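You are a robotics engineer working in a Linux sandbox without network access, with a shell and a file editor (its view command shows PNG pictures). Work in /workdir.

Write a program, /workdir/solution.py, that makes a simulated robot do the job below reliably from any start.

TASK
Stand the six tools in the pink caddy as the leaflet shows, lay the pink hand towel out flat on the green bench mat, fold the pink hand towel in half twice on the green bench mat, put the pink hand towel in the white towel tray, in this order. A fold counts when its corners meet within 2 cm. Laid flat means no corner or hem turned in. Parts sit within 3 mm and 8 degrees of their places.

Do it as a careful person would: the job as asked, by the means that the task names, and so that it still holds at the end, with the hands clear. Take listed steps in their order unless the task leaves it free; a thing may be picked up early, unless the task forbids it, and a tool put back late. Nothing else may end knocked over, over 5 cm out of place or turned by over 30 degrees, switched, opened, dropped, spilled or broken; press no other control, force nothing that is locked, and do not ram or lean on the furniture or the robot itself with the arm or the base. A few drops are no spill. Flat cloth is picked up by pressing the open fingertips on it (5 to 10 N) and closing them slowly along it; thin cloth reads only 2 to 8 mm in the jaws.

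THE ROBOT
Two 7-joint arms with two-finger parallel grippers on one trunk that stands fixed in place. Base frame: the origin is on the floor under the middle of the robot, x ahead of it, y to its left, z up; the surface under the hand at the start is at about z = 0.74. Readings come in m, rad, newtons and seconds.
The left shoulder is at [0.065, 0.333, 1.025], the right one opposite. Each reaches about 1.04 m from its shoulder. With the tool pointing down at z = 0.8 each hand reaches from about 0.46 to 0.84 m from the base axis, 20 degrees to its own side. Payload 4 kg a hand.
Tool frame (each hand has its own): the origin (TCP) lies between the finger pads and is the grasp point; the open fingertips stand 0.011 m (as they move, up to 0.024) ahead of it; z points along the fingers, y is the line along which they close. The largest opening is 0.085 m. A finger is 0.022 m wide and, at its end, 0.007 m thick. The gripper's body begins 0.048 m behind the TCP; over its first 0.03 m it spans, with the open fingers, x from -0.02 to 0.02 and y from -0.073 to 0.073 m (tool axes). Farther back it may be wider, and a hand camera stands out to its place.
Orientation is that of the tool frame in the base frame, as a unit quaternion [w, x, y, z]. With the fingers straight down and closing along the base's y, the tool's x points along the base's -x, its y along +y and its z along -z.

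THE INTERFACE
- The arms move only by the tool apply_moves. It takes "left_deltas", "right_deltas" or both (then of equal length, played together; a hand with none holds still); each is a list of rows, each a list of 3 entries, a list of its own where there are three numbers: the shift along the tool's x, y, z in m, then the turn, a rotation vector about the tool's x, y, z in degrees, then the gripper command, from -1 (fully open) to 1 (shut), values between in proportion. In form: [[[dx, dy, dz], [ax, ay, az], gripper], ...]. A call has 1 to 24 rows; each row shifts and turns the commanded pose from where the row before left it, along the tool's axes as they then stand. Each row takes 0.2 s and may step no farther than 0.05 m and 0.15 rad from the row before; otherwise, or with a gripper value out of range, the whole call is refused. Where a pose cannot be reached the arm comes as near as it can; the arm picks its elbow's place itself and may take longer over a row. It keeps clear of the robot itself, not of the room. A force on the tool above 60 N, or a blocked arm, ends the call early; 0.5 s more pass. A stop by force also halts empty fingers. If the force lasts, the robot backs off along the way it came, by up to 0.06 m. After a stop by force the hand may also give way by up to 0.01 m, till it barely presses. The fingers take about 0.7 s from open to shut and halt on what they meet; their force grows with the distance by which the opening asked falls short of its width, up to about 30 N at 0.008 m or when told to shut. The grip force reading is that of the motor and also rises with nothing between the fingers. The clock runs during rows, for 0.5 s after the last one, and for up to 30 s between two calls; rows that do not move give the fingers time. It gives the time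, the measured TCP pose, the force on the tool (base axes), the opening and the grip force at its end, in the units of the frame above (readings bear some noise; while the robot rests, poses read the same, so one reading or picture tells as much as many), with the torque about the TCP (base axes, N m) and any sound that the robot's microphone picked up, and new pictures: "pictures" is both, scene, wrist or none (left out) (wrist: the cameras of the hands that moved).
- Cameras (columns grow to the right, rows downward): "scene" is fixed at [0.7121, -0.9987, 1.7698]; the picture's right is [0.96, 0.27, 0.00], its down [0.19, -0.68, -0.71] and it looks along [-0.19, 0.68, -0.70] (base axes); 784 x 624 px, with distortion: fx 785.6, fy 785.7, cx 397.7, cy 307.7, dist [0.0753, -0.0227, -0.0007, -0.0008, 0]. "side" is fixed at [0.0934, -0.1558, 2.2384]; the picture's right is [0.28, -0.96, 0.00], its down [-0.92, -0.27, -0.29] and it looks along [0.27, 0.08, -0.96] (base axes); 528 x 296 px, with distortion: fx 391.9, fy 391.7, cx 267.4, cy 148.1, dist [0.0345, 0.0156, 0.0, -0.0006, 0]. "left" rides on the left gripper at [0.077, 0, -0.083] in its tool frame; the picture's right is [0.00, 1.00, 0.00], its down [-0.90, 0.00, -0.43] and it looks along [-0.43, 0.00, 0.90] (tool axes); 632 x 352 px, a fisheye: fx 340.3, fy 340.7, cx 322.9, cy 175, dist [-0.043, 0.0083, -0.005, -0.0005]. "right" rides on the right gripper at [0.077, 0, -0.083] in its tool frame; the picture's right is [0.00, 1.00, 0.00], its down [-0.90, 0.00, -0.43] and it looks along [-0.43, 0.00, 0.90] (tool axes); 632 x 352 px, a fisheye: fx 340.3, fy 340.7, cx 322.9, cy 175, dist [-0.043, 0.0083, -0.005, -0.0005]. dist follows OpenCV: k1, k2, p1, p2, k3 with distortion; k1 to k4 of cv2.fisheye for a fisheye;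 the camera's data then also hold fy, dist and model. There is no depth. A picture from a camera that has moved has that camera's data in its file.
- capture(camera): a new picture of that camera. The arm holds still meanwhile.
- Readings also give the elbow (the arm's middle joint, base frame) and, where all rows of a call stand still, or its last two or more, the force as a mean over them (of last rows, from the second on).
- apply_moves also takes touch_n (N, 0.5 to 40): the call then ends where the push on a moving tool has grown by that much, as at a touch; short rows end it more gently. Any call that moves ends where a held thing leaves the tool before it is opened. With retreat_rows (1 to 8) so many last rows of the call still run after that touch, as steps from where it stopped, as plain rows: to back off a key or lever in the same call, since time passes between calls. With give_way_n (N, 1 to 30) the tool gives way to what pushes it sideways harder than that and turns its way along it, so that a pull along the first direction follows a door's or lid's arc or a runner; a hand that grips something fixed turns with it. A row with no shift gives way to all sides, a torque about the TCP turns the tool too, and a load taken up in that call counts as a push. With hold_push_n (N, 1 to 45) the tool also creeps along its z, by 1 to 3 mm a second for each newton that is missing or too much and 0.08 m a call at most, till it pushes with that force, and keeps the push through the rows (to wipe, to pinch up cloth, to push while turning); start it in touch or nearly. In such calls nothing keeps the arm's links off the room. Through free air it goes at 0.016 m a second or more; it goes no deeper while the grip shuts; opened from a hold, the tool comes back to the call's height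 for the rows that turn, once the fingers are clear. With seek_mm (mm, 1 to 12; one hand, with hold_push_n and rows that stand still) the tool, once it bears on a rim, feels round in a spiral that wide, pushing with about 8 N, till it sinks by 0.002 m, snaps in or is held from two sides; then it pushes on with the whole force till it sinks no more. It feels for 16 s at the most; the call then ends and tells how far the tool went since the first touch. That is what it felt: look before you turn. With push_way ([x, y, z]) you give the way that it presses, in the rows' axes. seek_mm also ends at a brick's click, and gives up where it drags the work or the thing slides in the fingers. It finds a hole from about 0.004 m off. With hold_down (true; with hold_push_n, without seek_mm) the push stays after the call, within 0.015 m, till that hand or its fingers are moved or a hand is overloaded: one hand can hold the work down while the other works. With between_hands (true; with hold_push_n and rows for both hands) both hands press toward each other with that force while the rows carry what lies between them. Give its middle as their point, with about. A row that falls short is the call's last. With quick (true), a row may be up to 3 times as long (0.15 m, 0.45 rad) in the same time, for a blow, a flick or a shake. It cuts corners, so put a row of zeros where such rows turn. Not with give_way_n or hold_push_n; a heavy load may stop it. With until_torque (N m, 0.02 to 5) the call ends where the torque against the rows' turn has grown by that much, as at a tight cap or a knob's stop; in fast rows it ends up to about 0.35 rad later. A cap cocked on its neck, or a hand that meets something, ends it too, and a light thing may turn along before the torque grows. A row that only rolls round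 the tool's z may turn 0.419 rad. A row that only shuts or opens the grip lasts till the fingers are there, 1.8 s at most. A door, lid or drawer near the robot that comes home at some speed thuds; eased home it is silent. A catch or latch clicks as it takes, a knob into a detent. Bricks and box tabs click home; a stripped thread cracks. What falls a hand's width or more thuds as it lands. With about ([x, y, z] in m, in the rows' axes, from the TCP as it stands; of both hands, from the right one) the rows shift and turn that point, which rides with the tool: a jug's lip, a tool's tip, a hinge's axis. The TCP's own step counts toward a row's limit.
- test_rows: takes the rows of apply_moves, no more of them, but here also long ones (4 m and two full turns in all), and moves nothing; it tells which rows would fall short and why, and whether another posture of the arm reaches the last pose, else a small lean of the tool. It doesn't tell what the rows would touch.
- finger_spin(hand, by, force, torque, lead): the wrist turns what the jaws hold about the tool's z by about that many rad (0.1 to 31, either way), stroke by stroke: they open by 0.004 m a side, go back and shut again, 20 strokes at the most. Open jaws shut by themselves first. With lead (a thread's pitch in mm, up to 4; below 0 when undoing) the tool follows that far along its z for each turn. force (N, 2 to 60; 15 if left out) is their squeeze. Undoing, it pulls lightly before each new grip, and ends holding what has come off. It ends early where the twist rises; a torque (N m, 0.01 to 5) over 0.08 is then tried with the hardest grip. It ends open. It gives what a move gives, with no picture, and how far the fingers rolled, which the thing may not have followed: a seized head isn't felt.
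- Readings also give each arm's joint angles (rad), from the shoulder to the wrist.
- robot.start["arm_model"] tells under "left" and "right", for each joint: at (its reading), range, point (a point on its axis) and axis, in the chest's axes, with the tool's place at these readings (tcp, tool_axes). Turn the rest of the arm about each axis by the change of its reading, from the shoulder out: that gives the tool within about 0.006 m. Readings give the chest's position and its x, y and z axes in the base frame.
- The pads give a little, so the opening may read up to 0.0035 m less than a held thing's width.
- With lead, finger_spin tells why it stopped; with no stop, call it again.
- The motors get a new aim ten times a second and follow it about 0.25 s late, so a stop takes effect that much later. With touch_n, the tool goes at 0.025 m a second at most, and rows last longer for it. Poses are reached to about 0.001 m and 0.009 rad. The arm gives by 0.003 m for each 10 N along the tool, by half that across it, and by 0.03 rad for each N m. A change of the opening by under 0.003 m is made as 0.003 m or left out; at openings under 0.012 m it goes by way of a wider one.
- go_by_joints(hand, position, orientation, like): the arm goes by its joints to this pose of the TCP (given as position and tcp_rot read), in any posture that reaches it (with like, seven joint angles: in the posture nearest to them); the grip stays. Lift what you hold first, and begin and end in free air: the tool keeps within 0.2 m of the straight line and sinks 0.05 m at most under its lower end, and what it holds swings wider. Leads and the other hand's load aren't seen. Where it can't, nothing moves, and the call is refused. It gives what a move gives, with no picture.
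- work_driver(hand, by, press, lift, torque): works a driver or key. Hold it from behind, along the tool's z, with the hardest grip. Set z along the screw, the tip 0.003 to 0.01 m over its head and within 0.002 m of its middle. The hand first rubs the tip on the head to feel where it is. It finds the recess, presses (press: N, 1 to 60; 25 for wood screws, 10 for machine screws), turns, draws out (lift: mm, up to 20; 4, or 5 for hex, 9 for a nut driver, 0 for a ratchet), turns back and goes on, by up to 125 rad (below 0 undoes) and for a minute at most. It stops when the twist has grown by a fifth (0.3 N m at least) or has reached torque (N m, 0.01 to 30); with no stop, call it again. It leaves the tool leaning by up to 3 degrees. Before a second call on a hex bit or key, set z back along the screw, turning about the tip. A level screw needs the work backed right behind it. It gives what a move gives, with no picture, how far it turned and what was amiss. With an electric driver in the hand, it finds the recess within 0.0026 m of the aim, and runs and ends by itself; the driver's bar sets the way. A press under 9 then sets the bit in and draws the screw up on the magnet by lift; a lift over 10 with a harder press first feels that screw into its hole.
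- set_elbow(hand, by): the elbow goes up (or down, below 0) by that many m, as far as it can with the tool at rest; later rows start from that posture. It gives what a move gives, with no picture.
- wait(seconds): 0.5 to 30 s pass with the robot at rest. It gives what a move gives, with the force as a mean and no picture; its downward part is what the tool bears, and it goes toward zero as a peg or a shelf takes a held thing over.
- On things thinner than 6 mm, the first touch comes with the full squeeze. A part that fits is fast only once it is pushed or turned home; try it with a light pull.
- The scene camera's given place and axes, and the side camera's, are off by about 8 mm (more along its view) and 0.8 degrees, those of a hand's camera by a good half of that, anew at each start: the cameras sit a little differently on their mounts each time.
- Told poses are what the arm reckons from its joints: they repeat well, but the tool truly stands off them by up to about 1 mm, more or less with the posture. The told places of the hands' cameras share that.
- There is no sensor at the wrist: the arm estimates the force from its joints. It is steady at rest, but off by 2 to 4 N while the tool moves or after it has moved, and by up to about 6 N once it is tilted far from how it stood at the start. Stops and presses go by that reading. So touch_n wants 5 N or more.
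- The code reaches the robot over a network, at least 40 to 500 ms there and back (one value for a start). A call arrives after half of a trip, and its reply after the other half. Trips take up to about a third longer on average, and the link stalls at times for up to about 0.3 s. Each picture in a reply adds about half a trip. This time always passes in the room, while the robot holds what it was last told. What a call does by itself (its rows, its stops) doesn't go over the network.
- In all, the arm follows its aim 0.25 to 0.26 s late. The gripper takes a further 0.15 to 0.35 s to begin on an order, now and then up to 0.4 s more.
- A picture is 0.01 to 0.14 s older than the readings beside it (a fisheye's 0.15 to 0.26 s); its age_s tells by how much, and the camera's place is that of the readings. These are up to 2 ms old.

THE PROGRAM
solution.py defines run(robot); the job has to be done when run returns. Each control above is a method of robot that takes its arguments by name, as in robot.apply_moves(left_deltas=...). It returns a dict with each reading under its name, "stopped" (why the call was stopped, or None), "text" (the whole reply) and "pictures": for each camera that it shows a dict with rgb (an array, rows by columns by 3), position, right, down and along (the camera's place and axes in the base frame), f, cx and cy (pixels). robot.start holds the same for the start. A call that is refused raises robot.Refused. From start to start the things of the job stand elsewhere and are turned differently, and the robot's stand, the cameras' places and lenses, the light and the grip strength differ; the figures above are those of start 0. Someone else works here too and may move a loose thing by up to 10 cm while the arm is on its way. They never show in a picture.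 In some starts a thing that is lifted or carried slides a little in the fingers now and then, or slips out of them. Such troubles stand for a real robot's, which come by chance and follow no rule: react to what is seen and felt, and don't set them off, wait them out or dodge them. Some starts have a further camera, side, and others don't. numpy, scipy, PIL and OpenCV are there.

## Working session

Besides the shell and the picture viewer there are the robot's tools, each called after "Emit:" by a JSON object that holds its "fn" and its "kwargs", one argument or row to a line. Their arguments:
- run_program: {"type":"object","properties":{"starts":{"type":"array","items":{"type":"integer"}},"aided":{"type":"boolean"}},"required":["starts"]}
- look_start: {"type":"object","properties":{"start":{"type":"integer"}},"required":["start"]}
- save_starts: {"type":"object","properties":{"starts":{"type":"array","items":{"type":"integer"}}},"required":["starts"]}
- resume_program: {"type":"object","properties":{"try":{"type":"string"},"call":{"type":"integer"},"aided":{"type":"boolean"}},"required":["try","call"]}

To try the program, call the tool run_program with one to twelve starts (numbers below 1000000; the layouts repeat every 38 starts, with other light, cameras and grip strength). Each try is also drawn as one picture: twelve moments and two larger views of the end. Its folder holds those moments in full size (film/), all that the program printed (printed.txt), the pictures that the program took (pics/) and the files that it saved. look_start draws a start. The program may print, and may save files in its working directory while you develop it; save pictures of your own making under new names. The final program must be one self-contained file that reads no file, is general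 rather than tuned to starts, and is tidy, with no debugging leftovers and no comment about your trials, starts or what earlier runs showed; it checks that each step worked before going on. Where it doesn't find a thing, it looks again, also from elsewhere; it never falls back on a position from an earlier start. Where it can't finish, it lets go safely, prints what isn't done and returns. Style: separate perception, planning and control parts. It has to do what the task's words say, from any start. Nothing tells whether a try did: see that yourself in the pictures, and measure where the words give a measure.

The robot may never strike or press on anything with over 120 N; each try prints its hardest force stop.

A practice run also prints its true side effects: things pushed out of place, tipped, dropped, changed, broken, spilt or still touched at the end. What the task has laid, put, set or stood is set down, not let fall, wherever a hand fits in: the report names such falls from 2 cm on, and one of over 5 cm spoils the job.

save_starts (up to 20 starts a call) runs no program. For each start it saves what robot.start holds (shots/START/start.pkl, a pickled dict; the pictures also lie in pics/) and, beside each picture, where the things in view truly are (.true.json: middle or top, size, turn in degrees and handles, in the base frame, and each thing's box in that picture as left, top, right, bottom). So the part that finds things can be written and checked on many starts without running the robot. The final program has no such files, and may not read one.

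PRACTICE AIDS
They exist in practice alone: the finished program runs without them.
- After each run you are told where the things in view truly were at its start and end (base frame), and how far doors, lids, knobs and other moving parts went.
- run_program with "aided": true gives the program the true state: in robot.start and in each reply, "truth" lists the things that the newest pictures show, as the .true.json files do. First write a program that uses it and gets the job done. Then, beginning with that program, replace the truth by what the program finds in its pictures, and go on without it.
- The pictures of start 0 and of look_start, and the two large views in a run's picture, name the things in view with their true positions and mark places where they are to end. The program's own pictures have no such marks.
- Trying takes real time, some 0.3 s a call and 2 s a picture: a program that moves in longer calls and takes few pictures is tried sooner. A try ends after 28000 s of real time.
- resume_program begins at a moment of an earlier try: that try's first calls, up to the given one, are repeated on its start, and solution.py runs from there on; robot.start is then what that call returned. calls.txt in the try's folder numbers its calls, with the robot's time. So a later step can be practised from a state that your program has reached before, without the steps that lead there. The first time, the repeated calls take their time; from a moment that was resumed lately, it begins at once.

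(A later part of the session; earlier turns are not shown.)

```bash
cd /workdir; cat src/d_cloth.py
```

```text
# ---------------------------------------------------------------- pinching and laying cloth

PINCH_OPENING, PACKET_OPENING, HOVER, WIPE = 0.05, 0.06, 0.06, 0.025
HEM_INSET, SIDE_INSET = PINCH_OPENING / 2 + 0.01, 0.014
PITCHES = (0, 12, -12, 24, -24)
FARTHEST_HANG, HANDY_REACH, SKEW = 0.21, 0.5, 2.2


@dataclass
class Pinch:
    """Where on the towel a hand takes hold: for each turn off the best closing line, the place.

    The best closing line has the heading outward, toward the edge that will lead. With a lean
    the rear finger stands lower than the front one.
    """
    outward: float
    places: dict
    side: int = 0
    layers: int = 1
    opening: float = PINCH_OPENING
    lean: float = 0.0

    @property
    def point(self):
        return next(iter(self.places.values()))


@dataclass
class Lay:
    """How hanging cloth of some length is laid: the hands go the way and end about a point, at most span apart.

    They start so far back that the lower hem is dragged a little, which keeps it from turning under.
    At the end the pinched pleat is wiped out, and the cloth so much farther ahead.
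    """
    end: np.ndarray
    way: float
    length: float
    span: float
    drag: float
    wipes = True

    def curve(self, side, span):
        """The fingertips' way on one side (1 is left, going forward)."""
        share = np.linspace(1, 0, 8)
        back = np.r_[(self.length + self.drag) * share * (0.55 + 0.45 * share), 0.0]
        xy = self.end + side * span / 2 * direction(self.way + 90) - np.outer(back, direction(self.way))
        return np.c_[xy, BENCH_Z + np.r_[0.025 + self.length * share, 0.006 + CLOTH]]

    def lifting(self, pose, top):
        halfway = pose.toward(top, 0.5)
        return [pose.raised(0.05), halfway.raised(min(0.05, 0.5 * (top.p[2] - pose.p[2]))), top]

    def leaving(self, R, opening):
        """How a hand with these axes lets go: its two shifts, and the opening."""
        ahead = at_height(direction(self.way), 0.0)
        return opening / 2 * R[:, 1] * np.sign(R[:, 1] @ ahead), WIPE * ahead, opening + 0.005


@dataclass
class Setting:
    """How the folded towel is set down about a middle: it hangs by its crease till its open edge lands."""
    middle: np.ndarray
    way: float
    span, wipes = 0.0, False

    def curve(self, side, span):
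        ahead = np.array([-0.078, -0.073, -0.05, -0.016, 0.017, 0.038])
        height = np.array([0.165, 0.125, 0.1, 0.07, 0.045, 0.028])
        return np.c_[self.middle + np.outer(ahead, direction(self.way)), BENCH_Z + height]

    def lifting(self, pose, top):
        return [Pose(at_height(pose.p, top.p[2]), pose.toward(top, 0.3).R), top]

    def leaving(self, R, opening):
        ahead = at_height(direction(self.way), 0.0)
        return 0.015 * ahead + 0.004 * UP, 0.012 * ahead + 0.02 * UP, 0.035


@dataclass
class Fold:
    """The measures of a fold.

    The layers are pinched at an inset from the side, by leaning hands. These come down to a height
    over the bench, short of the mirror image of their pinches by what the crease takes up.
    """
    layers: int
    opening: float
    hem: float
    inset: float
    lean: float
    height: float
    short: float
    release: float
    brush: tuple

    @property
    def slide(self):
        return self.opening / 2 - 0.004


FIRST_FOLDS = (Fold(1, 0.03, 0.01, 0.022, 4, 0.021, 0.009, 0.021, ((0.015, 0.004), (0.015, 0.015))),
               Fold(1, 0.04, 0.014, 0.024, 4, 0.024, 0.013, 0.026, ((0.026, 0.005), (0.015, 0.015))))
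SECOND_FOLD = Fold(2, 0.05, 0.017, 0.086, 8, 0.035, 0.0155, 0.03, ((0.045, -0.005), (0.015, 0.015)))


@dataclass
class Turnover:
    """How an edge is laid on the opposite one: on each side the fingertips go in an arc from their start.

    The goals are the corners that stay down, and the skew (degrees) turns the upper half against them.
    At the end the fingers open a little and brush the hem forward, so that it falls flat.
    """
    fold: Fold
    way: float
    length: float
    skew: float
    starts: dict
    goals: dict
    wipes = False

    @property
    def span(self):
        return np.linalg.norm(self.starts[max(self.starts)] - self.starts[min(self.starts)])

    def end(self, side):
        start, across = self.starts[side], direction(self.way + 90)
        reach = self.goals[side] - side * self.fold.inset * across - start
        end = start + 2 * reach - (self.length + self.fold.short) * unit(reach)
        pivot = np.mean(list(self.goals.values()), axis=0) - 0.75 * self.length * direction(self.way)
        return pivot + rot("z", self.skew)[:2, :2] @ (end - pivot)

    def curve(self, side, span):
        angle, travel = np.radians(np.linspace(0, 180, 9)), self.end(side) - self.starts[side]
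        free = self.length - 2 * (self.fold.hem + self.fold.slide) - 0.01
        height = np.linspace(0.012, self.fold.height, 9) + 0.36 * free * np.sin(angle)
        return np.c_[self.starts[side] + np.outer((1 - np.cos(angle)) / 2, travel), BENCH_Z + height]

    def lifting(self, pose, top):
        return [top]

    def leaving(self, R, opening):
        ahead = at_height(direction(self.way), 0.0)
        return *(along * ahead + up * UP for along, up in self.fold.brush), self.fold.release


def by_fingertips(point, R, opening=0.0):
    """The hand's pose with the middle of its fingertips at the point."""
    return Pose(point - R[:, 2] * fingertip_reach(opening), R)


@dataclass
class Hold:
    """One hand's part in a carry: its pinch and pose there, its side, and its axes at the top and end of the lay."""
    pinch: Pinch
    pose: Pose
    top: np.ndarray
    end: np.ndarray
    cost: float

    def lifting(self, lay, span):
        return lay.lifting(self.pose, self.laying(lay, span)[0])

    def laying(self, lay, span):
        points = lay.curve(self.pinch.side, span)
        shares = np.clip(np.linspace(0, 1.2, len(points)), 0, 1)
        return [by_fingertips(point, Pose(point, self.top).toward(Pose(point, self.end), share).R)
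                for point, share in zip(points, shares)]


def above(arm, pose):
    """The pose raised over all things."""
    return arm.within_reach(pose.raised(CEILING + 0.03 - pose.p[2]))


def aside(arm, pose):
    """The pose raised over all things, and toward the arm's own side."""
    return arm.within_reach(above(arm, pose).shifted([0, 0.08 * np.sign(arm.shoulder[1]), 0]))


def at_ease(arm, pose):
    q = arm.posture(pose)
    return q is not None and arm.joint_margin(q) > 0.1 and q[3] > 0.25


def ways_to_hold(around, pinch, lay, span):
    """The holds that one hand can take at a pinch and keep through the lay, with their postures; the best first."""
    arm, curve = around.arm, lay.curve(pinch.side, lay.span)
    choices = itertools.product(pinch.places, (90, -90), PITCHES)
    for turn, flip, pitch in sorted(choices, key=lambda choice: 1.5 * abs(choice[0]) + abs(choice[2])):
        R = rot(at_height(direction(pinch.outward - 90), 0.0), pinch.lean) @ hand_axes(pinch.outward + turn + flip, pitch)
        height = BENCH_Z + pinch.layers * CLOTH * (0.5 if pinch.lean else 1.0) + 0.011 * abs(R[2, 0])
        pose = by_fingertips(at_height(pinch.places[turn], height), R, pinch.opening)
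        if not (at_ease(arm, pose) and at_ease(arm, pose.raised(HOVER))):
            continue
        yaw = lay.way + turn + flip
        last = curve[-1] + sum(lay.leaving(hand_axes(yaw), pinch.opening)[:2])
        tops = (rot("y", -tilt) @ hand_axes(yaw, pitch) for tilt in (0, 15, 30, 45, -15))
        top = next((R for R in tops if at_ease(arm, by_fingertips(curve[0], R))), None)
        ends = (hand_axes(yaw, end_pitch) for end_pitch in (pitch,) + PITCHES)
        end = next((R for R in ends if all(at_ease(arm, by_fingertips(p, R)) for p in (curve[-2], last))), None)
        if top is not None and end is not None:
            hold = Hold(pinch, pose, top, end, (1.5 * abs(turn) + abs(pitch)) / 20)
            postures = postures_along(around, hold, lay, span)
            if postures is not None:
                yield hold, postures


def postures_along(around, hold, lay, span):
    """The arm's postures at the poses of a carry, where it can follow them and keeps clear; else None."""
    arm, opening, laying = around.arm, hold.pinch.opening, hold.laying(lay, lay.span)
    *shifts, last_opening = lay.leaving(hold.end, opening)
    stages = [(pose, opening) for pose in (above(arm, hold.pose), hold.pose.raised(HOVER), hold.pose)]
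    stages += [(pose, 0.01) for pose in hold.lifting(lay, span) + laying[::2]]
    stages += [(laying[-1].shifted(sum(shifts) - 0.006 * UP), last_opening)]
    q, postures = arm.posture(stages[0][0]), []
    for pose, _ in stages:
        steps = None if q is None else arm.follow(q, [pose])
        if steps is None or arm.joint_margin(steps[-1]) < 0.08 or steps[-1][3] < 0.2:
            return None
        q = steps[-1]
        postures.append((pose, q))
    for (pose, q), (_, width) in zip(postures, stages):
        hand = {gripper(width): ORIGIN}
        if min(around.gap(pose, hand, q), around.leaflet_gap(pose, hand) + 0.03) < 0.002:
            return None
    for (start, _), (goal, width) in zip(stages, stages[1:]):
        shares = np.linspace(0, 1, steps_between(start, goal, 0.02, 0.2) + 1)[1:-1]
        if any(around.gap(start.toward(goal, share), {gripper(width): ORIGIN}) < 0.002 for share in shares):
            return None
    return postures


def hands_apart(arms, first, second):
    hand = gripper(PINCH_OPENING)
    return all(gap_of_balls(arms[0].balls(qa), arms[1].balls(qb)) > 0.01 and gap_between(hand, a, hand, b) > 0.012
               for (a, qa), (b, qb) in zip(first, second))


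def plan_carry(arounds, pinches, lay):
    """How the hands take hold at one or two pinches, so that they can lift the towel and lay it; or None."""
    if not all(pinch.places for pinch in pinches):
        return None
    span = np.linalg.norm(pinches[0].point - pinches[-1].point)
    leftward = math.cos(math.radians(lay.way)) * (pinches[0].side - pinches[-1].side) / 2
    orders = [HANDS, HANDS[::-1]][::1 if leftward > 0 else -1][:1 if abs(leftward) > 0.7 else 2]
    for hands in orders:
        options = [list(itertools.islice(ways_to_hold(arounds[hand], pinch, lay, span), 8 if span else 1))
                   for hand, pinch in zip(hands, pinches)]
        for choice in sorted(itertools.product(*options), key=lambda choice: sum(hold.cost for hold, _ in choice)):
            if not span or hands_apart([arounds[hand].arm for hand in hands], choice[0][1], choice[1][1]):
                return {hand: hold for hand, (hold, _) in zip(hands, choice)}, lay
    return None


def first_carry(arounds, wishes):
    """The plan for the first of these pinches and lays that the arms can do, or None."""
    return next(filter(None, (plan_carry(arounds, pinches, lay) for pinches, lay in wishes)), None)


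# ---------------------------------------------------------------- spreading, folding and stowing


def plan_peeling(arounds, sheet, hem_way, place, opening):
    """The carry that takes only the upper layer of the folded towel, by its hem, and lays the towel out; or None."""
    k = sheet.toward(hem_way)
    along, outward = unit(sheet.edges[k]), heading(sheet.edges[k]) - 90
    pinches = [Pinch(outward, {0: sheet.corners[(k + (side > 0)) % 4] - side * 0.03 * along - 0.04 * direction(outward)},
                     side, 2, opening) for side in (-1, 1)]
    lays = lays_of_spreading(arounds["left"].mat, place, abs(wrap(outward)) < 120)
    return first_carry(arounds, ((pinches, lay) for lay in lays))


def plan_spread_place(things):
    """Where the open towel is clear of all things and lies best on the mat: its middle and its turn."""
    rim = at_height(box(TOWEL_LENGTH, TOWEL_WIDTH), 0.0)
    rim = np.r_[rim, points_along(rim, np.roll(rim, -1, axis=0), 0.01)[0]]
    shifts = Chart((-0.035, -0.08), (-0.01, 0.1), 0.005).xy.reshape(-1, 2)
    best, most = None, -np.inf
    for turn in range(-30, 31, 3):
        points = things[MAT].p[:2] + shifts[:, None] + (rim @ rot("z", turn).T)[:, :2]
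        room = np.min([off_footprint(*thing, points).min(axis=1) for thing in without(things).items()], axis=0)
        overhang = off_footprint(MAT, things[MAT], points).max(axis=1)
        merit = (2 * np.minimum(room, 0.012) + 0.5 * np.minimum(room, 0.035) - np.maximum(overhang, -0.01)
                 - 0.1 * np.linalg.norm(shifts - [-0.02, 0], axis=1) - 1e-4 * abs(turn))
        if merit.max() > most:
            best, most = (things[MAT].p[:2] + shifts[merit.argmax()], turn), merit.max()
    return best


def place_for_fingers(outline, tip, outward):
    """The place nearest to the tip at which both open fingertips stand on the cloth, or None."""
    chart = Chart(tip.point - 0.11, tip.point + 0.11, 0.001)
    mask = cv2.fillPoly(np.zeros(chart.xy.shape[:2], np.float32), [np.round(chart.index(outline)).astype(np.int32)], 1)
    places = chart.xy[40:-40, 40:-40].reshape(-1, 2)
    soles = [along * direction(outward) + across * direction(outward + 90)
             for along in (-HEM_INSET, 0, HEM_INSET) for across in (-SIDE_INSET, SIDE_INSET)]
    places = places[np.all([sample(mask, chart.index(places + sole)) > 0.5 for sole in soles], axis=0)]
    return places[np.linalg.norm(places - tip.point, axis=1).argmin()] if len(places) else None


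def pinch_at_tip(outline, tip, outward, side=0):
    places = {turn: place_for_fingers(outline, tip, outward + turn) for turn in (0, 20, -20, 40, -40, 65, -65)}
    return Pinch(outward, {turn: place for turn, place in places.items() if place is not None}, side)


def edges_to_take(outline, tips):
    """Pairs of tips that may be the ends of a short edge, each with a merit and the edge's outward heading."""
    found = []
    for first, second in itertools.permutations(tips, 2):
        edge = second.point - first.point
        length, outward = np.linalg.norm(edge), heading(edge) - 90
        beyond = ((outline - first.point) @ direction(outward)).max()
        if 0.11 < length < TOWEL_WIDTH + 0.015 and beyond < 0.06:
            unlike = sum(abs(tip.angle - 90) for tip in (first, second))
            found.append((0.5 * length - 0.001 * unlike - 1.5 * beyond, first, second, wrap(outward)))
    return found


def lays_of_spreading(mat, place, away):
    """Ways to lay the hanging towel at the place, going away from the robot or toward it; the best first."""
    middle, turn = place
    way, length = turn + (0 if away else 180), TOWEL_LENGTH - HEM_INSET - PINCH_OPENING / 2
    end = middle + (length - TOWEL_LENGTH / 2 - WIPE) * direction(way)
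    if away:
        options = [(end - short * direction(way), drag) for short in (0, 0.015, 0.03) for drag in (0.08, 0.05)]
    else:
        end = end + (end[0] + length - mat.p[0] - FARTHEST_HANG) * direction(way)
        options = [(end + drag * direction(way), drag) for drag in (0.03, 0.015, 0.0)]
    return [Lay(end, way, length, TOWEL_WIDTH - 2 * SIDE_INSET, drag) for end, drag in options]


def plan_spreading(arounds, outline, place, away):
    """A carry that takes the towel by the ends of a short edge and lays it out at the place.

    Away tells whether its far edge is to be preferred, or its near one. Where no edge can be had,
    one hand draws out a tip.
    """
    mat, tips = arounds["left"].mat, tips_of(outline)
    edges = edges_to_take(outline, tips)
    edges.sort(key=lambda edge: -edge[0] - 0.06 * math.cos(math.radians(edge[3])) * (1 if away else -1))

    def wishes():
        for _, first, second, outward in edges[:4]:
            pinches = [pinch_at_tip(outline, tip, outward + np.clip(wrap(along - 90 - outward), -40, 40), side)
                       for tip, along, side in ((first, first.going, -1), (second, second.coming, 1))]
            for lay in lays_of_spreading(mat, place, abs(outward) < 120):
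                yield pinches, lay
        for tip in sorted(tips, key=lambda tip: abs(tip.angle - 90)):
            lay = Lay(place[0] + 0.11 * direction(place[1]), place[1], 0.3, 0.0, 0.03)
            yield [pinch_at_tip(outline, tip, tip.outward)], lay

    return first_carry(arounds, wishes())


def plan_turnover(arounds, sheet, fold, way, sides, draw, skew=0.0):
    """The carry that draws the towel back and turns its rear edge over on the one that faces the way; or None.

    The edge is taken at its left (side 1), its right (-1) or both. The rear fingers stand just off the hem,
    so that it rides up between the jaws, while the front ones slide the towel back.
    """
    right_front, left_front, left_back, right_back = np.roll(sheet.corners, -sheet.toward(way), axis=0)
    ahead, left = unit(right_front + left_front - left_back - right_back), unit(left_back - right_back)
    corners = {1: (left_back, left_front), -1: (right_back, right_front)}
    points = {side: corners[side][0] - side * fold.inset * left + fold.hem * ahead for side in sides}
    length = TOWEL_LENGTH if fold.layers == 1 else np.linalg.norm(np.subtract(*corners[sides[0]]))
    lay = Turnover(fold, heading(ahead), length, skew, {side: points[side] - draw * ahead for side in sides},
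                   {side: corners[side][1] - (fold.slide + draw) * ahead for side in sides})
    pinches = [Pinch(lay.way, {0: points[side]}, side, fold.layers, fold.opening, fold.lean) for side in sides]
    return plan_carry(arounds, pinches, lay)


def plan_second_fold(arounds, sheet, first_way, way):
    """One hand takes both layers, on the side of the hems."""
    side = int(np.sign(wrap(first_way - way)))
    plans = (plan_turnover(arounds, sheet, SECOND_FOLD, way, [side], draw) for draw in (0.0, 0.04))
    return next(filter(None, plans), None)


def sheet_at(middle, turn, length, width):
    corners = at_height(box(length, width), 0.0) @ rot("z", turn).T
    return Sheet(middle + points_along(corners, np.roll(corners, -1, axis=0), OUTLINE_STEP)[0][:, :2])


def plan_folding(arounds, sheet, fold):
    """The carry of the first fold and the way of the second, such that the arms can do both; or None.

    The second fold pushes the inner layers out, so the first lays its half a little toward the second's way.
    """
    k = int((sheet.sides[:2] + sheet.sides[2:]).argmax())
    away = wrap(heading(sheet.edges[k] - sheet.edges[k + 2]), 180)
    options = [(way, draw, sheet.middle + (TOWEL_LENGTH / 4 - fold.slide - draw) * direction(way))
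               for way in (away, away + 180) for draw in np.arange(0, 0.13, 0.03)]
    options.sort(key=lambda option: abs(option[2][0] - HANDY_REACH) + 1.2 * option[1])
    for leeway, second, (way, draw, place) in itertools.product((1, 0), (away + 90, away - 90), options):
        strips = (sheet_at(place + leeway * shift, away, TOWEL_LENGTH / 2, TOWEL_WIDTH) for shift in box(0.03, 0.016))
        if all(plan_second_fold(arounds, strip, way, second) for strip in strips):
            plan = plan_turnover(arounds, sheet, fold, way, [1, -1], draw, SKEW * np.sign(wrap(second - way)))
            if plan:
                return plan, second
    return None


def pinch_at_crease(sheet, crease_way, tray):
    """The pinch of all layers at the last crease: one finger stands just off it, if the tray's rim leaves room."""
    k = sheet.toward(crease_way)
    outward, crease = heading(sheet.edges[k]) - 90, sheet.corners[k] + sheet.edges[k] / 2
    for inset in np.arange(0.022, 0.07, 0.004):
        finger = crease + np.outer(PACKET_OPENING / 2 - inset + np.array([0.0, 0.01, 0.02]), direction(outward))
        if np.abs(off_footprint(TRAY, tray, finger)).min() > 0.006:
            break
    lean = -11 if inset < PACKET_OPENING / 2 else 0
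    return Pinch(outward, {0: crease - inset * direction(outward)}, 0, 4, PACKET_OPENING, lean)


def plan_stowing(arounds, pinch, tray):
    """The carry that sets the folded towel into the middle of the tray, or None."""
    nearest = pinch.outward + wrap(tray.yaw - pinch.outward, 180)
    return first_carry(arounds, (([pinch], Setting(tray.p[:2], way)) for way in (nearest, nearest + 180)))


def plan_shaking_out(arounds, pinch, sheet):
    """The carry that lets the folded towel hang, so that its layers fall straight, and sets it back; or None."""
    middle = np.clip(sheet.middle, *(arounds["left"].mat.p[:2] + [[-0.09], [0.09]]))
    return plan_carry(arounds, [pinch], Setting(middle, pinch.outward))
```

```bash
cd /workdir; cat src/c_towel.py; cat src/f_run.py; cat src/b_model.py
```

```text
# ---------------------------------------------------------------- the towel's outline

OUTLINE_STEP = 0.002
TOWEL_COLOURS = ("towel", "washed-out towel")


def towel_outline(views, mat, z=BENCH_Z + CLOTH):
    """The outline of the towel from above, counterclockwise in even steps, or None."""
    chart = bench_chart(mat, 0.001)
    mask = cv2.GaussianBlur(chart.shows(views, TOWEL_COLOURS, z), (0, 0), 1.0) > 0.5
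    contours, _ = cv2.findContours(mask.astype(np.uint8), cv2.RETR_EXTERNAL, cv2.CHAIN_APPROX_NONE)
    if not contours:
        return None
    outline = ndimage.gaussian_filter1d(chart.place(max(contours, key=cv2.contourArea)[:, 0]), 1.5, axis=0, mode="wrap")
    if abs(area_of(outline)) < 0.004:
        return None
    outline = np.r_[outline, outline[:1]][::int(np.sign(area_of(outline)))]
    along = np.r_[0, np.cumsum(np.linalg.norm(np.diff(outline, axis=0), axis=1))]
    steps = np.arange(0, along[-1], OUTLINE_STEP)
    return np.stack([np.interp(steps, along, outline[:, k]) for k in range(2)], axis=1)


def edge_offset(view, points, outward, z):
    """How far outward of the points the towel ends, or None where the view does not show it."""
    steps = np.arange(-0.035, 0.035, 0.0005)
    lines = at_height(points[:, None] + steps[:, None] * outward, z)
    towel = np.max([view.shows(colour, lines) for colour in TOWEL_COLOURS], axis=0)
    inside, outside = (ndimage.uniform_filter1d(share, 8, axis=1) for share in (towel, view.covers(lines) - towel))
    clarity = inside[:, :-8] + outside[:, 8:]
    found = steps[4:-4][clarity.argmax(axis=1)][clarity.max(axis=1) > 1.6]
    return float(np.median(found)) if len(found) >= 4 else None


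def corner_offset(view, corner, endward, sideward, inset, z):
    """How far a corner of the towel lies from where it is expected, or None.

    The end's edge is measured about the inset from the side, the side's edge near the corner.
    """
    spread = np.linspace(-1, 1, 17)[:, None]
    beyond = edge_offset(view, corner - (inset + 0.01 + 0.02 * spread) * sideward, endward, z)
    if beyond is None:
        return None
    beside = edge_offset(view, corner + (beyond - 0.035 + 0.025 * spread) * endward, sideward, z)
    return None if beside is None else beyond * endward + beside * sideward


def cross(a, b):
    return a[..., 0] * b[..., 1] - a[..., 1] * b[..., 0]


def area_of(outline):
    return cross(outline, np.roll(outline, -1, axis=0)).sum() / 2


def seen_whole(outline, view):
    """Whether the view shows the bench all round the outline."""
    outward = unit(np.roll(outline, -3, axis=0) - np.roll(outline, 3, axis=0))[:, ::-1] * [1, -1]
    return (view.covers(at_height(outline + 0.005 * outward, BENCH_Z)) < 0.5).sum() < 3


def heap_of(outline):
    """The crumpled towel as a thing to keep clear of: its shape and pose."""
    middle = outline.mean(axis=0)
    hull = cv2.convexHull((outline - middle).astype(np.float32))
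    section = cv2.approxPolyDP(hull, 0.005, True)[:, 0].astype(float)
    return Shape("towel", [Solid("towel", section, 0, 0.05)]), upright(middle, BENCH_Z, 0)


@dataclass(eq=False)
class Tip:
    """A point of the outline that stands out, and the headings in which the outline comes and goes."""
    point: np.ndarray
    coming: float
    going: float

    @property
    def angle(self):
        return 180 - wrap(self.going - self.coming)

    @property
    def outward(self):
        return self.coming + wrap(self.going - self.coming) / 2 - 90


def tips_of(outline):
    def ahead(steps):
        return np.roll(outline, -steps, axis=0)

    before, after = unit(outline - ahead(-10)), unit(ahead(10) - outline)
    turn = np.degrees(np.arctan2(cross(before, after), (before * after).sum(axis=1)))
    peaks = np.flatnonzero((turn >= ndimage.maximum_filter1d(turn, 21, mode="wrap")) & (turn > 30))
    return [Tip(outline[k], heading(ahead(-3)[k] - ahead(-16)[k]), heading(ahead(16)[k] - ahead(3)[k])) for k in peaks]


class Sheet:
    """The four-sided figure that fits an outline: its corners, counterclockwise, and how well it fits."""

    def __init__(self, outline):
        self.outline = outline
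        corners = cv2.boxPoints(cv2.minAreaRect((outline * 1000).astype(np.float32))).astype(float) / 1000
        self.corners = corners[::int(np.sign(area_of(corners)))]
        for _ in range(3):
            depths = self.depths(outline)
            nearest = np.abs(depths).argmin(axis=1)
            lines = [self.side_line(k, outline[nearest == k]) for k in range(4)]
            self.corners = np.array([p + u * cross(q - p, v) / cross(u, v)
                                     for (p, u), (q, v) in zip(lines[-1:] + lines, lines)])
        self.dent = np.abs(self.depths(outline).min(axis=1)).max()
        self.bluntness = np.linalg.norm(self.corners[:, None] - outline, axis=-1).min(axis=1)

    @property
    def edges(self):
        return np.roll(self.corners, -1, axis=0) - self.corners

    @property
    def sides(self):
        return np.linalg.norm(self.edges, axis=1)

    @property
    def middle(self):
        return self.corners.mean(axis=0)

    def depths(self, points):
        """How far inside each of the sides the points lie."""
        return cross(unit(self.edges), points[:, None] - self.corners)

    def side_line(self, k, points):
        """A point on the line that fits the points of a side, and its direction."""
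        along = unit(self.edges[k])
        if len(points) < 15:
            return self.corners[k], along
        vx, vy, x, y = cv2.fitLine((points * 1000).astype(np.float32), cv2.DIST_HUBER, 1.0, 0.01, 0.01).ravel()
        fitted = np.array([vx, vy], float)
        return np.array([x, y], float) / 1000, fitted if abs(fitted @ along) > 0.9 else along

    def toward(self, bearing):
        """The number of the side that faces most nearly this way."""
        return int(cross(direction(bearing), unit(self.edges)).argmax())

    def misfit(self, length, width):
        """How far the sides are, at most, from those of such a rectangle."""
        return min(np.abs(self.sides - np.tile(pair, 2)).max() for pair in ((length, width), (width, length)))

    def is_flat(self):
        return (self.misfit(TOWEL_LENGTH, TOWEL_WIDTH) < 0.01 and self.bluntness.max() < 0.008 and self.dent < 0.008
                and area_of(self.outline) > 0.97 * TOWEL_LENGTH * TOWEL_WIDTH)

    def is_folded(self, times):
        """Whether the figure is that of the towel after so many folds."""
        length, width = (TOWEL_WIDTH + 0.004, TOWEL_LENGTH / 2) if times == 1 else (TOWEL_LENGTH / 2, TOWEL_WIDTH / 2 + 0.005)
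        return self.misfit(length, width) < 0.006 + 0.008 * times and max(self.dent, self.bluntness.max()) < 0.004 + 0.007 * times


def log_brightness(view, points, z):
    return sample(np.log(view.image.sum(axis=-1) + 10).astype(np.float32), view.project(at_height(points, z)))


def has_flap(view, sheet, z):
    """Whether edges show in the middle of the towel, as those of a corner that is turned in."""
    chart = Chart(sheet.corners.min(axis=0), sheet.corners.max(axis=0), 0.001)
    edges = ndimage.gaussian_gradient_magnitude(log_brightness(view, chart.xy, z), 1.2) > 0.028
    return (sheet.depths(chart.xy[edges]).min(axis=1, initial=1.0) > 0.035).sum() > 30


def corner_spread(view, sheet, open_way, hem_way, z):
    """How far apart the corners of the twice folded towel lie, measured toward its open edge.

    The top layer ends at the innermost drop in brightness. The bottom one is hidden, but the two are one piece.
    """
    k = sheet.toward(open_way)
    at_end = (sheet.edges[k] @ direction(hem_way)) > 0
    corner, crease = sheet.corners[[(k + 1) % 4, (k + 2) % 4] if at_end else [k, k - 1]]
    outward, inward = unit(corner - crease), unit(sheet.edges[k]) * (-1 if at_end else 1)
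    steps, depth = np.arange(-0.05, -0.004, 0.001), np.linalg.norm(corner - crease)
    lines = corner + np.arange(0.008, 0.04, 0.001)[:, None, None] * inward + steps[:, None] * outward
    drop = -ndimage.gaussian_filter(log_brightness(view, lines, z), (2.5, 1.2), order=(0, 1))
    peaks = (drop > 0.011) & (drop >= ndimage.maximum_filter1d(drop, 5, axis=1))
    top = -np.median(np.where(peaks.any(axis=1), steps[peaks.argmax(axis=1)], 0.0))
    return top + max(0.0, 1.7 * (depth - top - TOWEL_WIDTH / 2))


def run(robot):
    bench = Bench(Rig(robot))
    try:
        bench.find_mat()
        CaddyJob(bench).run()
        TowelJob(bench).run()
    except Setback as setback:
        print(f"Not done: {setback}.")


# ======================================================================================
# Models: the sizes and colours of the robot and of the things
# ======================================================================================

UPPER_ARM, FOREARM, TCP_TO_WRIST = 0.4208, 0.3144, 0.3095
FULL_OPENING = 0.085
CAMERA_ON_HAND = np.array([0.077, 0.0, -0.083])
BENCH_Z = 0.74
TOWEL_LENGTH, TOWEL_WIDTH, CLOTH, FOLD_TOLERANCE = 0.357, 0.278, 0.003, 0.02
BOARD_FLOOR, CADDY_FLOOR, TRAY_FLOOR, SOCKET_DEPTH = 0.004, 0.012, 0.004, 0.028

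# Ranges of hue (degrees), saturation and lightness (1 for the grey bench top).
COLOURS = {
    "mat": ((136, 172), (0.14, 0.6), (0.15, 1.7)),
    "towel": ((-36, -7), (0.25, 1.1), (0.1, 2.0)),
    "washed-out towel": ((-62, -22), (0.1, 0.34), (0.9, 2.0)),
    "caddy": ((-5, 20), (0.12, 0.42), (0.4, 2.2)),
    "wood": ((29, 46), (0.24, 0.64), (0.35, 1.8)),
    "amber": ((34.5, 52), (0.63, 1.1), (0.25, 1.9)),
    "orange": ((16, 33.5), (0.6, 1.1), (0.25, 1.9)),
    "purple": ((-102, -50), (0.28, 1.1), (0.05, 2.2)),
    "green": ((56, 128), (0.42, 1.1), (0.1, 1.0)),
    "teal": ((52, 178), (0.14, 0.75), (0.1, 0.9)),
    "glass": ((60, 205), (0.04, 0.16), (0.5, 2.0)),
    "bristle": ((-4, 29), (0.11, 0.55), (0.3, 1.8)),
    "black": (None, (-1.0, 1.1), (-1.0, 0.33)),
    "white": (None, (-1.0, 0.23), (0.55, 2.5)),
}


def ellipse(a, b, count=20):
    t = np.arange(count) * 2 * math.pi / count
    return np.c_[a * np.cos(t), b * np.sin(t)]


def circle(diameter):
    return ellipse(diameter / 2, diameter / 2)


def rounded_box(length, width, radius, count=4):
    corners = []
    for k, signs in enumerate([(1, 1), (-1, 1), (-1, -1), (1, -1)]):
        centre = np.array(signs) * [length / 2 - radius, width / 2 - radius]
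        corners += [centre + radius * direction(90 * k + t) for t in np.linspace(0, 90, count)]
    return np.array(corners)


def box(length, width):
    return np.array([(1, 1), (-1, 1), (-1, -1), (1, -1)]) * [length / 2, width / 2]


def hexagon(across_flats):
    return np.array([across_flats / math.sqrt(3) * direction(30 + 60 * k) for k in range(6)])


def triangle(to_side, to_tip):
    """An even triangle with cut tips; one tip points along +y."""
    half = (2 * to_side - to_tip) / math.sqrt(3)
    return np.array([to_tip * direction(t) + side * half * direction(t + 90)
                     for t in (90, 210, 330) for side in (-1, 1)])


def points_along(starts, ends, spacing):
    """Evenly spread points on straight edges, and the edges' directions there."""
    counts = np.maximum(1, np.round(np.linalg.norm(ends - starts, axis=1) / spacing)).astype(int)
    edge = np.repeat(np.arange(len(counts)), counts)
    share = (np.arange(len(edge)) - np.repeat(np.cumsum(counts) - counts, counts) + 0.5) / counts[edge]
    return starts[edge] + share[:, None] * (ends - starts)[edge], unit(ends - starts)[edge]


class Solid:
    """A convex piece of one colour: a section raised from z0 to z1, at the top scaled and shifted."""

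    def __init__(self, colour, section, z0, z1, taper=1.0, lean=(0.0, 0.0)):
        self.colour, self.section, self.z0, self.z1 = colour, section, z0, z1
        low, high = at_height(section, z0), at_height(section * taper + lean, z1)
        n = len(section)
        side = unit(np.cross(np.roll(low, -1, axis=0) - low, high - low))
        self.normals = np.vstack([side, -UP, UP])
        self.offsets = np.r_[(side * low).sum(axis=1), -z0, z1]
        self.corners = np.r_[low, high]
        self.centre = self.corners.mean(axis=0)
        index = np.arange(n)
        self.starts = np.r_[low, high, low]
        self.ends = np.r_[np.roll(low, -1, axis=0), np.roll(high, -1, axis=0), high]
        self.faces = np.c_[np.r_[index, index, index], np.r_[[n] * n, [n + 1] * n, np.roll(index, 1)]]

    def outline(self, eye, spacing):
        """Points and directions along the edges that bound the piece as seen from the eye."""
        facing = self.normals @ eye > self.offsets
        edges = facing[self.faces[:, 0]] != facing[self.faces[:, 1]]
        return points_along(self.starts[edges], self.ends[edges], spacing)

    def creases(self, eye, spacing):
        """Points and directions along the edges between two sides that are both turned to the eye."""
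        facing = self.normals @ unit((eye - self.centre) * [1, 1, 0]) > 0.35
        edges = facing[self.faces].all(axis=1)
        return points_along(self.starts[edges], self.ends[edges], spacing)

    def hides(self, eye, points, swell=0.0):
        """Which of the points have the piece between them and the eye."""
        start = self.normals @ eye - self.offsets - swell
        rate = (points - eye) @ self.normals.T
        with np.errstate(divide="ignore", invalid="ignore"):
            t = -start / rate
        enter = np.where(rate < 0, t, -np.inf).max(axis=-1)
        leave = np.where(rate >= 0, t, np.inf).min(axis=-1)
        return (enter < leave) & (enter < 1) & (leave > 0)

    def gaps(self, points):
        """How far each point is outside the piece, at the least; below 0 inside."""
        return (points @ self.normals.T - self.offsets).max(axis=-1)


def block(x, y, z, lean=(0.0, 0.0)):
    """A box between the given pairs of bounds."""
    return Solid(None, box(np.ptp(x), np.ptp(y)) + [np.mean(x), np.mean(y)], min(z), max(z), lean=lean)


@dataclass(eq=False)
class Shape:
    """A thing in its own frame: the origin under its middle, z up."""
    name: str
    solids: list
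    holes: list = field(default_factory=list)
    spacing: float = 0.002

    @property
    def height(self):
        return max(solid.z1 for solid in self.solids)

    @property
    def footprint(self):
        return self.solids[0].section

    def wireframe(self):
        """Points on all edges, one for each small cell of space that they pass."""
        points = np.vstack([np.r_[solid.corners, points_along(solid.starts, solid.ends, 0.008)[0]]
                            for solid in self.solids])
        return points[np.unique(np.round(points / 0.005), axis=0, return_index=True)[1]]

    def gaps(self, points):
        return np.min([solid.gaps(points) for solid in self.solids], axis=0)

    def hides(self, eye, points, swell=0.0):
        return np.any([solid.hides(eye, points, swell) for solid in self.solids], axis=0)


@dataclass(eq=False)
class Tool(Shape):
    """A tool, with its sockets and how it is gripped.

    It looks the same again after a turn by its symmetry. Flats are the turns of the hand against
    it at which the pads meet faces; at the turn lying_flat they close level when it lies on its
    side. The fingertips come down to grip_height above its foot, or when it lies to lying_height,
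    and it gives by up to squash. Creased is a piece whose sides show different shades.
    """
    hole: np.ndarray = None
    in_caddy: float = 0.0
    in_board: float = 0.0
    symmetry: int = 360
    flats: tuple = (0,)
    lying_flat: int = 0
    grip_height: float = 0.0
    lying_height: float = None
    squash: float = 0.0037
    creased: Solid = None


ROUND = 30
PEN_SECTION = triangle(0.0055, 0.0101)
BRUSH_HANDLE = Solid("black", hexagon(0.018), 0, 0.058)

# In the order of the leaflet's steps.
TOOLS = [
    Tool("almond oil bottle",
         [Solid("amber", circle(0.026), 0, 0.042), Solid("amber", circle(0.026), 0.042, 0.047, 0.7),
          Solid("amber", circle(0.016), 0.047, 0.08)],
         hole=circle(0.0272), in_caddy=-0.095, in_board=0.0205, symmetry=ROUND, flats=tuple(range(0, 180, ROUND)),
         grip_height=0.051),
    Tool("shine block", [Solid("purple", box(0.024, 0.024), 0, 0.09)],
         hole=box(0.0252, 0.0252), in_caddy=-0.055, in_board=0.1015, symmetry=90, flats=(0, 90),
         grip_height=0.054, squash=0.008),
    Tool("dusting brush",
         [BRUSH_HANDLE, Solid("amber", circle(0.017), 0.058, 0.068),
          Solid("bristle", circle(0.016), 0.068, 0.087, 1.75), Solid("bristle", circle(0.028), 0.087, 0.098, 0.7)],
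         hole=hexagon(0.0192), in_caddy=0.0175, in_board=-0.103, symmetry=60, flats=tuple(range(0, 180, 30)),
         lying_flat=30, grip_height=0.07, lying_height=0.031, creased=BRUSH_HANDLE),
    Tool("glass nail file",
         [Solid("teal", box(0.016, 0.004), 0, 0.048), Solid("glass", box(0.016, 0.004), 0.048, 0.124)],
         hole=box(0.0172, 0.0052), in_caddy=-0.0175, in_board=0.0615, symmetry=180, lying_flat=90, grip_height=0.07),
    Tool("balm stick",
         [Solid("green", ellipse(0.013, 0.008), 0, 0.046), Solid("white", ellipse(0.013, 0.008), 0.046, 0.074)],
         hole=ellipse(0.0136, 0.0086), in_caddy=0.095, in_board=-0.0605, symmetry=180, lying_flat=90,
         grip_height=0.043),
    Tool("corrector pen", [Solid("orange", PEN_SECTION, 0, 0.078), Solid("white", PEN_SECTION, 0.078, 0.112)],
         hole=triangle(0.0061, 0.0107), in_caddy=0.055, in_board=-0.02, symmetry=120, flats=(0, 60, 120),
         lying_flat=90, grip_height=0.062),
]
CADDY = Shape("caddy", [Solid("caddy", rounded_box(0.24, 0.07, 0.011), 0, 0.04)],
              [at_height(tool.hole + [tool.in_caddy, 0], 0.039) for tool in TOOLS], 0.005)
BOARD = Shape("parts board", [Solid("wood", rounded_box(0.246, 0.08, 0.008), 0, 0.024)],
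              [at_height(tool.hole + [tool.in_board, 0], 0.0235) for tool in TOOLS], 0.005)
MAT = Shape("bench mat", [Solid("mat", rounded_box(0.42, 0.40, 0.02), -0.001, 0)], spacing=0.008)
TRAY = Shape("towel tray", [Solid("white", rounded_box(0.215, 0.265, 0.02), 0, 0.03)], spacing=0.008)

# The fixed furniture, and the space in which the leaflet may stand, in the mat's frame.
BENCH_FRONT = -0.238
FURNITURE = Shape("furniture", [block((-1.0, 1.0), (0.62, 0.7), (-0.7, 1.5)),
                                block((0.245, 0.6), (-0.7, 0.7), (0.62, 1.5))])
LEAFLET_SPACE = Shape("leaflet", [block((0.175, 0.4), (-0.28, 0.36), (0, 0.27), lean=(0.1, 0))])
ROBOT_STAND = Shape("stand", [block((-0.3, 0.14), (-0.6, 0.6), (0.5, 0.875))])


def socket(tool, holder, holder_pose):
    """Where the tool stands in the caddy or in the board."""
    return holder_pose @ Pose([tool.in_caddy, 0, CADDY_FLOOR] if holder is CADDY else [tool.in_board, 0, BOARD_FLOOR])


def lying(tool, foot_xy, bearing):
    """The tool on its side on the bench, its top toward the bearing."""
    R = rot("z", bearing) @ rot("y", 90) @ rot("z", -tool.lying_flat)
    return Pose(at_height(foot_xy, BENCH_Z - (tool.solids[0].corners @ R[2]).min()), R)


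def fingertip_reach(opening):
    """How far the fingertips stand ahead of the TCP."""
    return 0.024 - 0.013 * (opening / FULL_OPENING) ** 2.4


def gripper(opening):
    return gripper_opened_by(round(max(opening, 0.0) * 1000))


@functools.cache
def gripper_opened_by(millimetres):
    """Fingers, their links, body, wrist and camera, in the tool frame."""
    half, tip = millimetres / 2000, fingertip_reach(millimetres / 1000)
    solids = []
    for side in (-1, 1):
        solids += [block((-0.011, 0.011), (side * half, side * (half + 0.008)), (tip - 0.018, tip)),
                   block((-0.011, 0.011), (side * half, side * (half + 0.015)), (tip - 0.04, tip - 0.018)),
                   block((-0.02, 0.02), (side * (half + 0.004), side * (half + 0.03)), (-0.048, tip - 0.04))]
    span = min(0.073, half + 0.052)
    return Shape("gripper", solids + [
        block((-0.02, 0.02), (-span, span), (-0.11, -0.048)),
        Solid(None, ellipse(0.046, 0.046, 8), -0.24, -0.078),
        block((-0.055, 0), (-0.017, 0.017), (-0.125, -0.082)),
        block((0.04, 0.102), (-0.015, 0.015), (-0.125, -0.075)),
        block((0.03, 0.082), (-0.047, 0.047), (-0.175, -0.13))])
```

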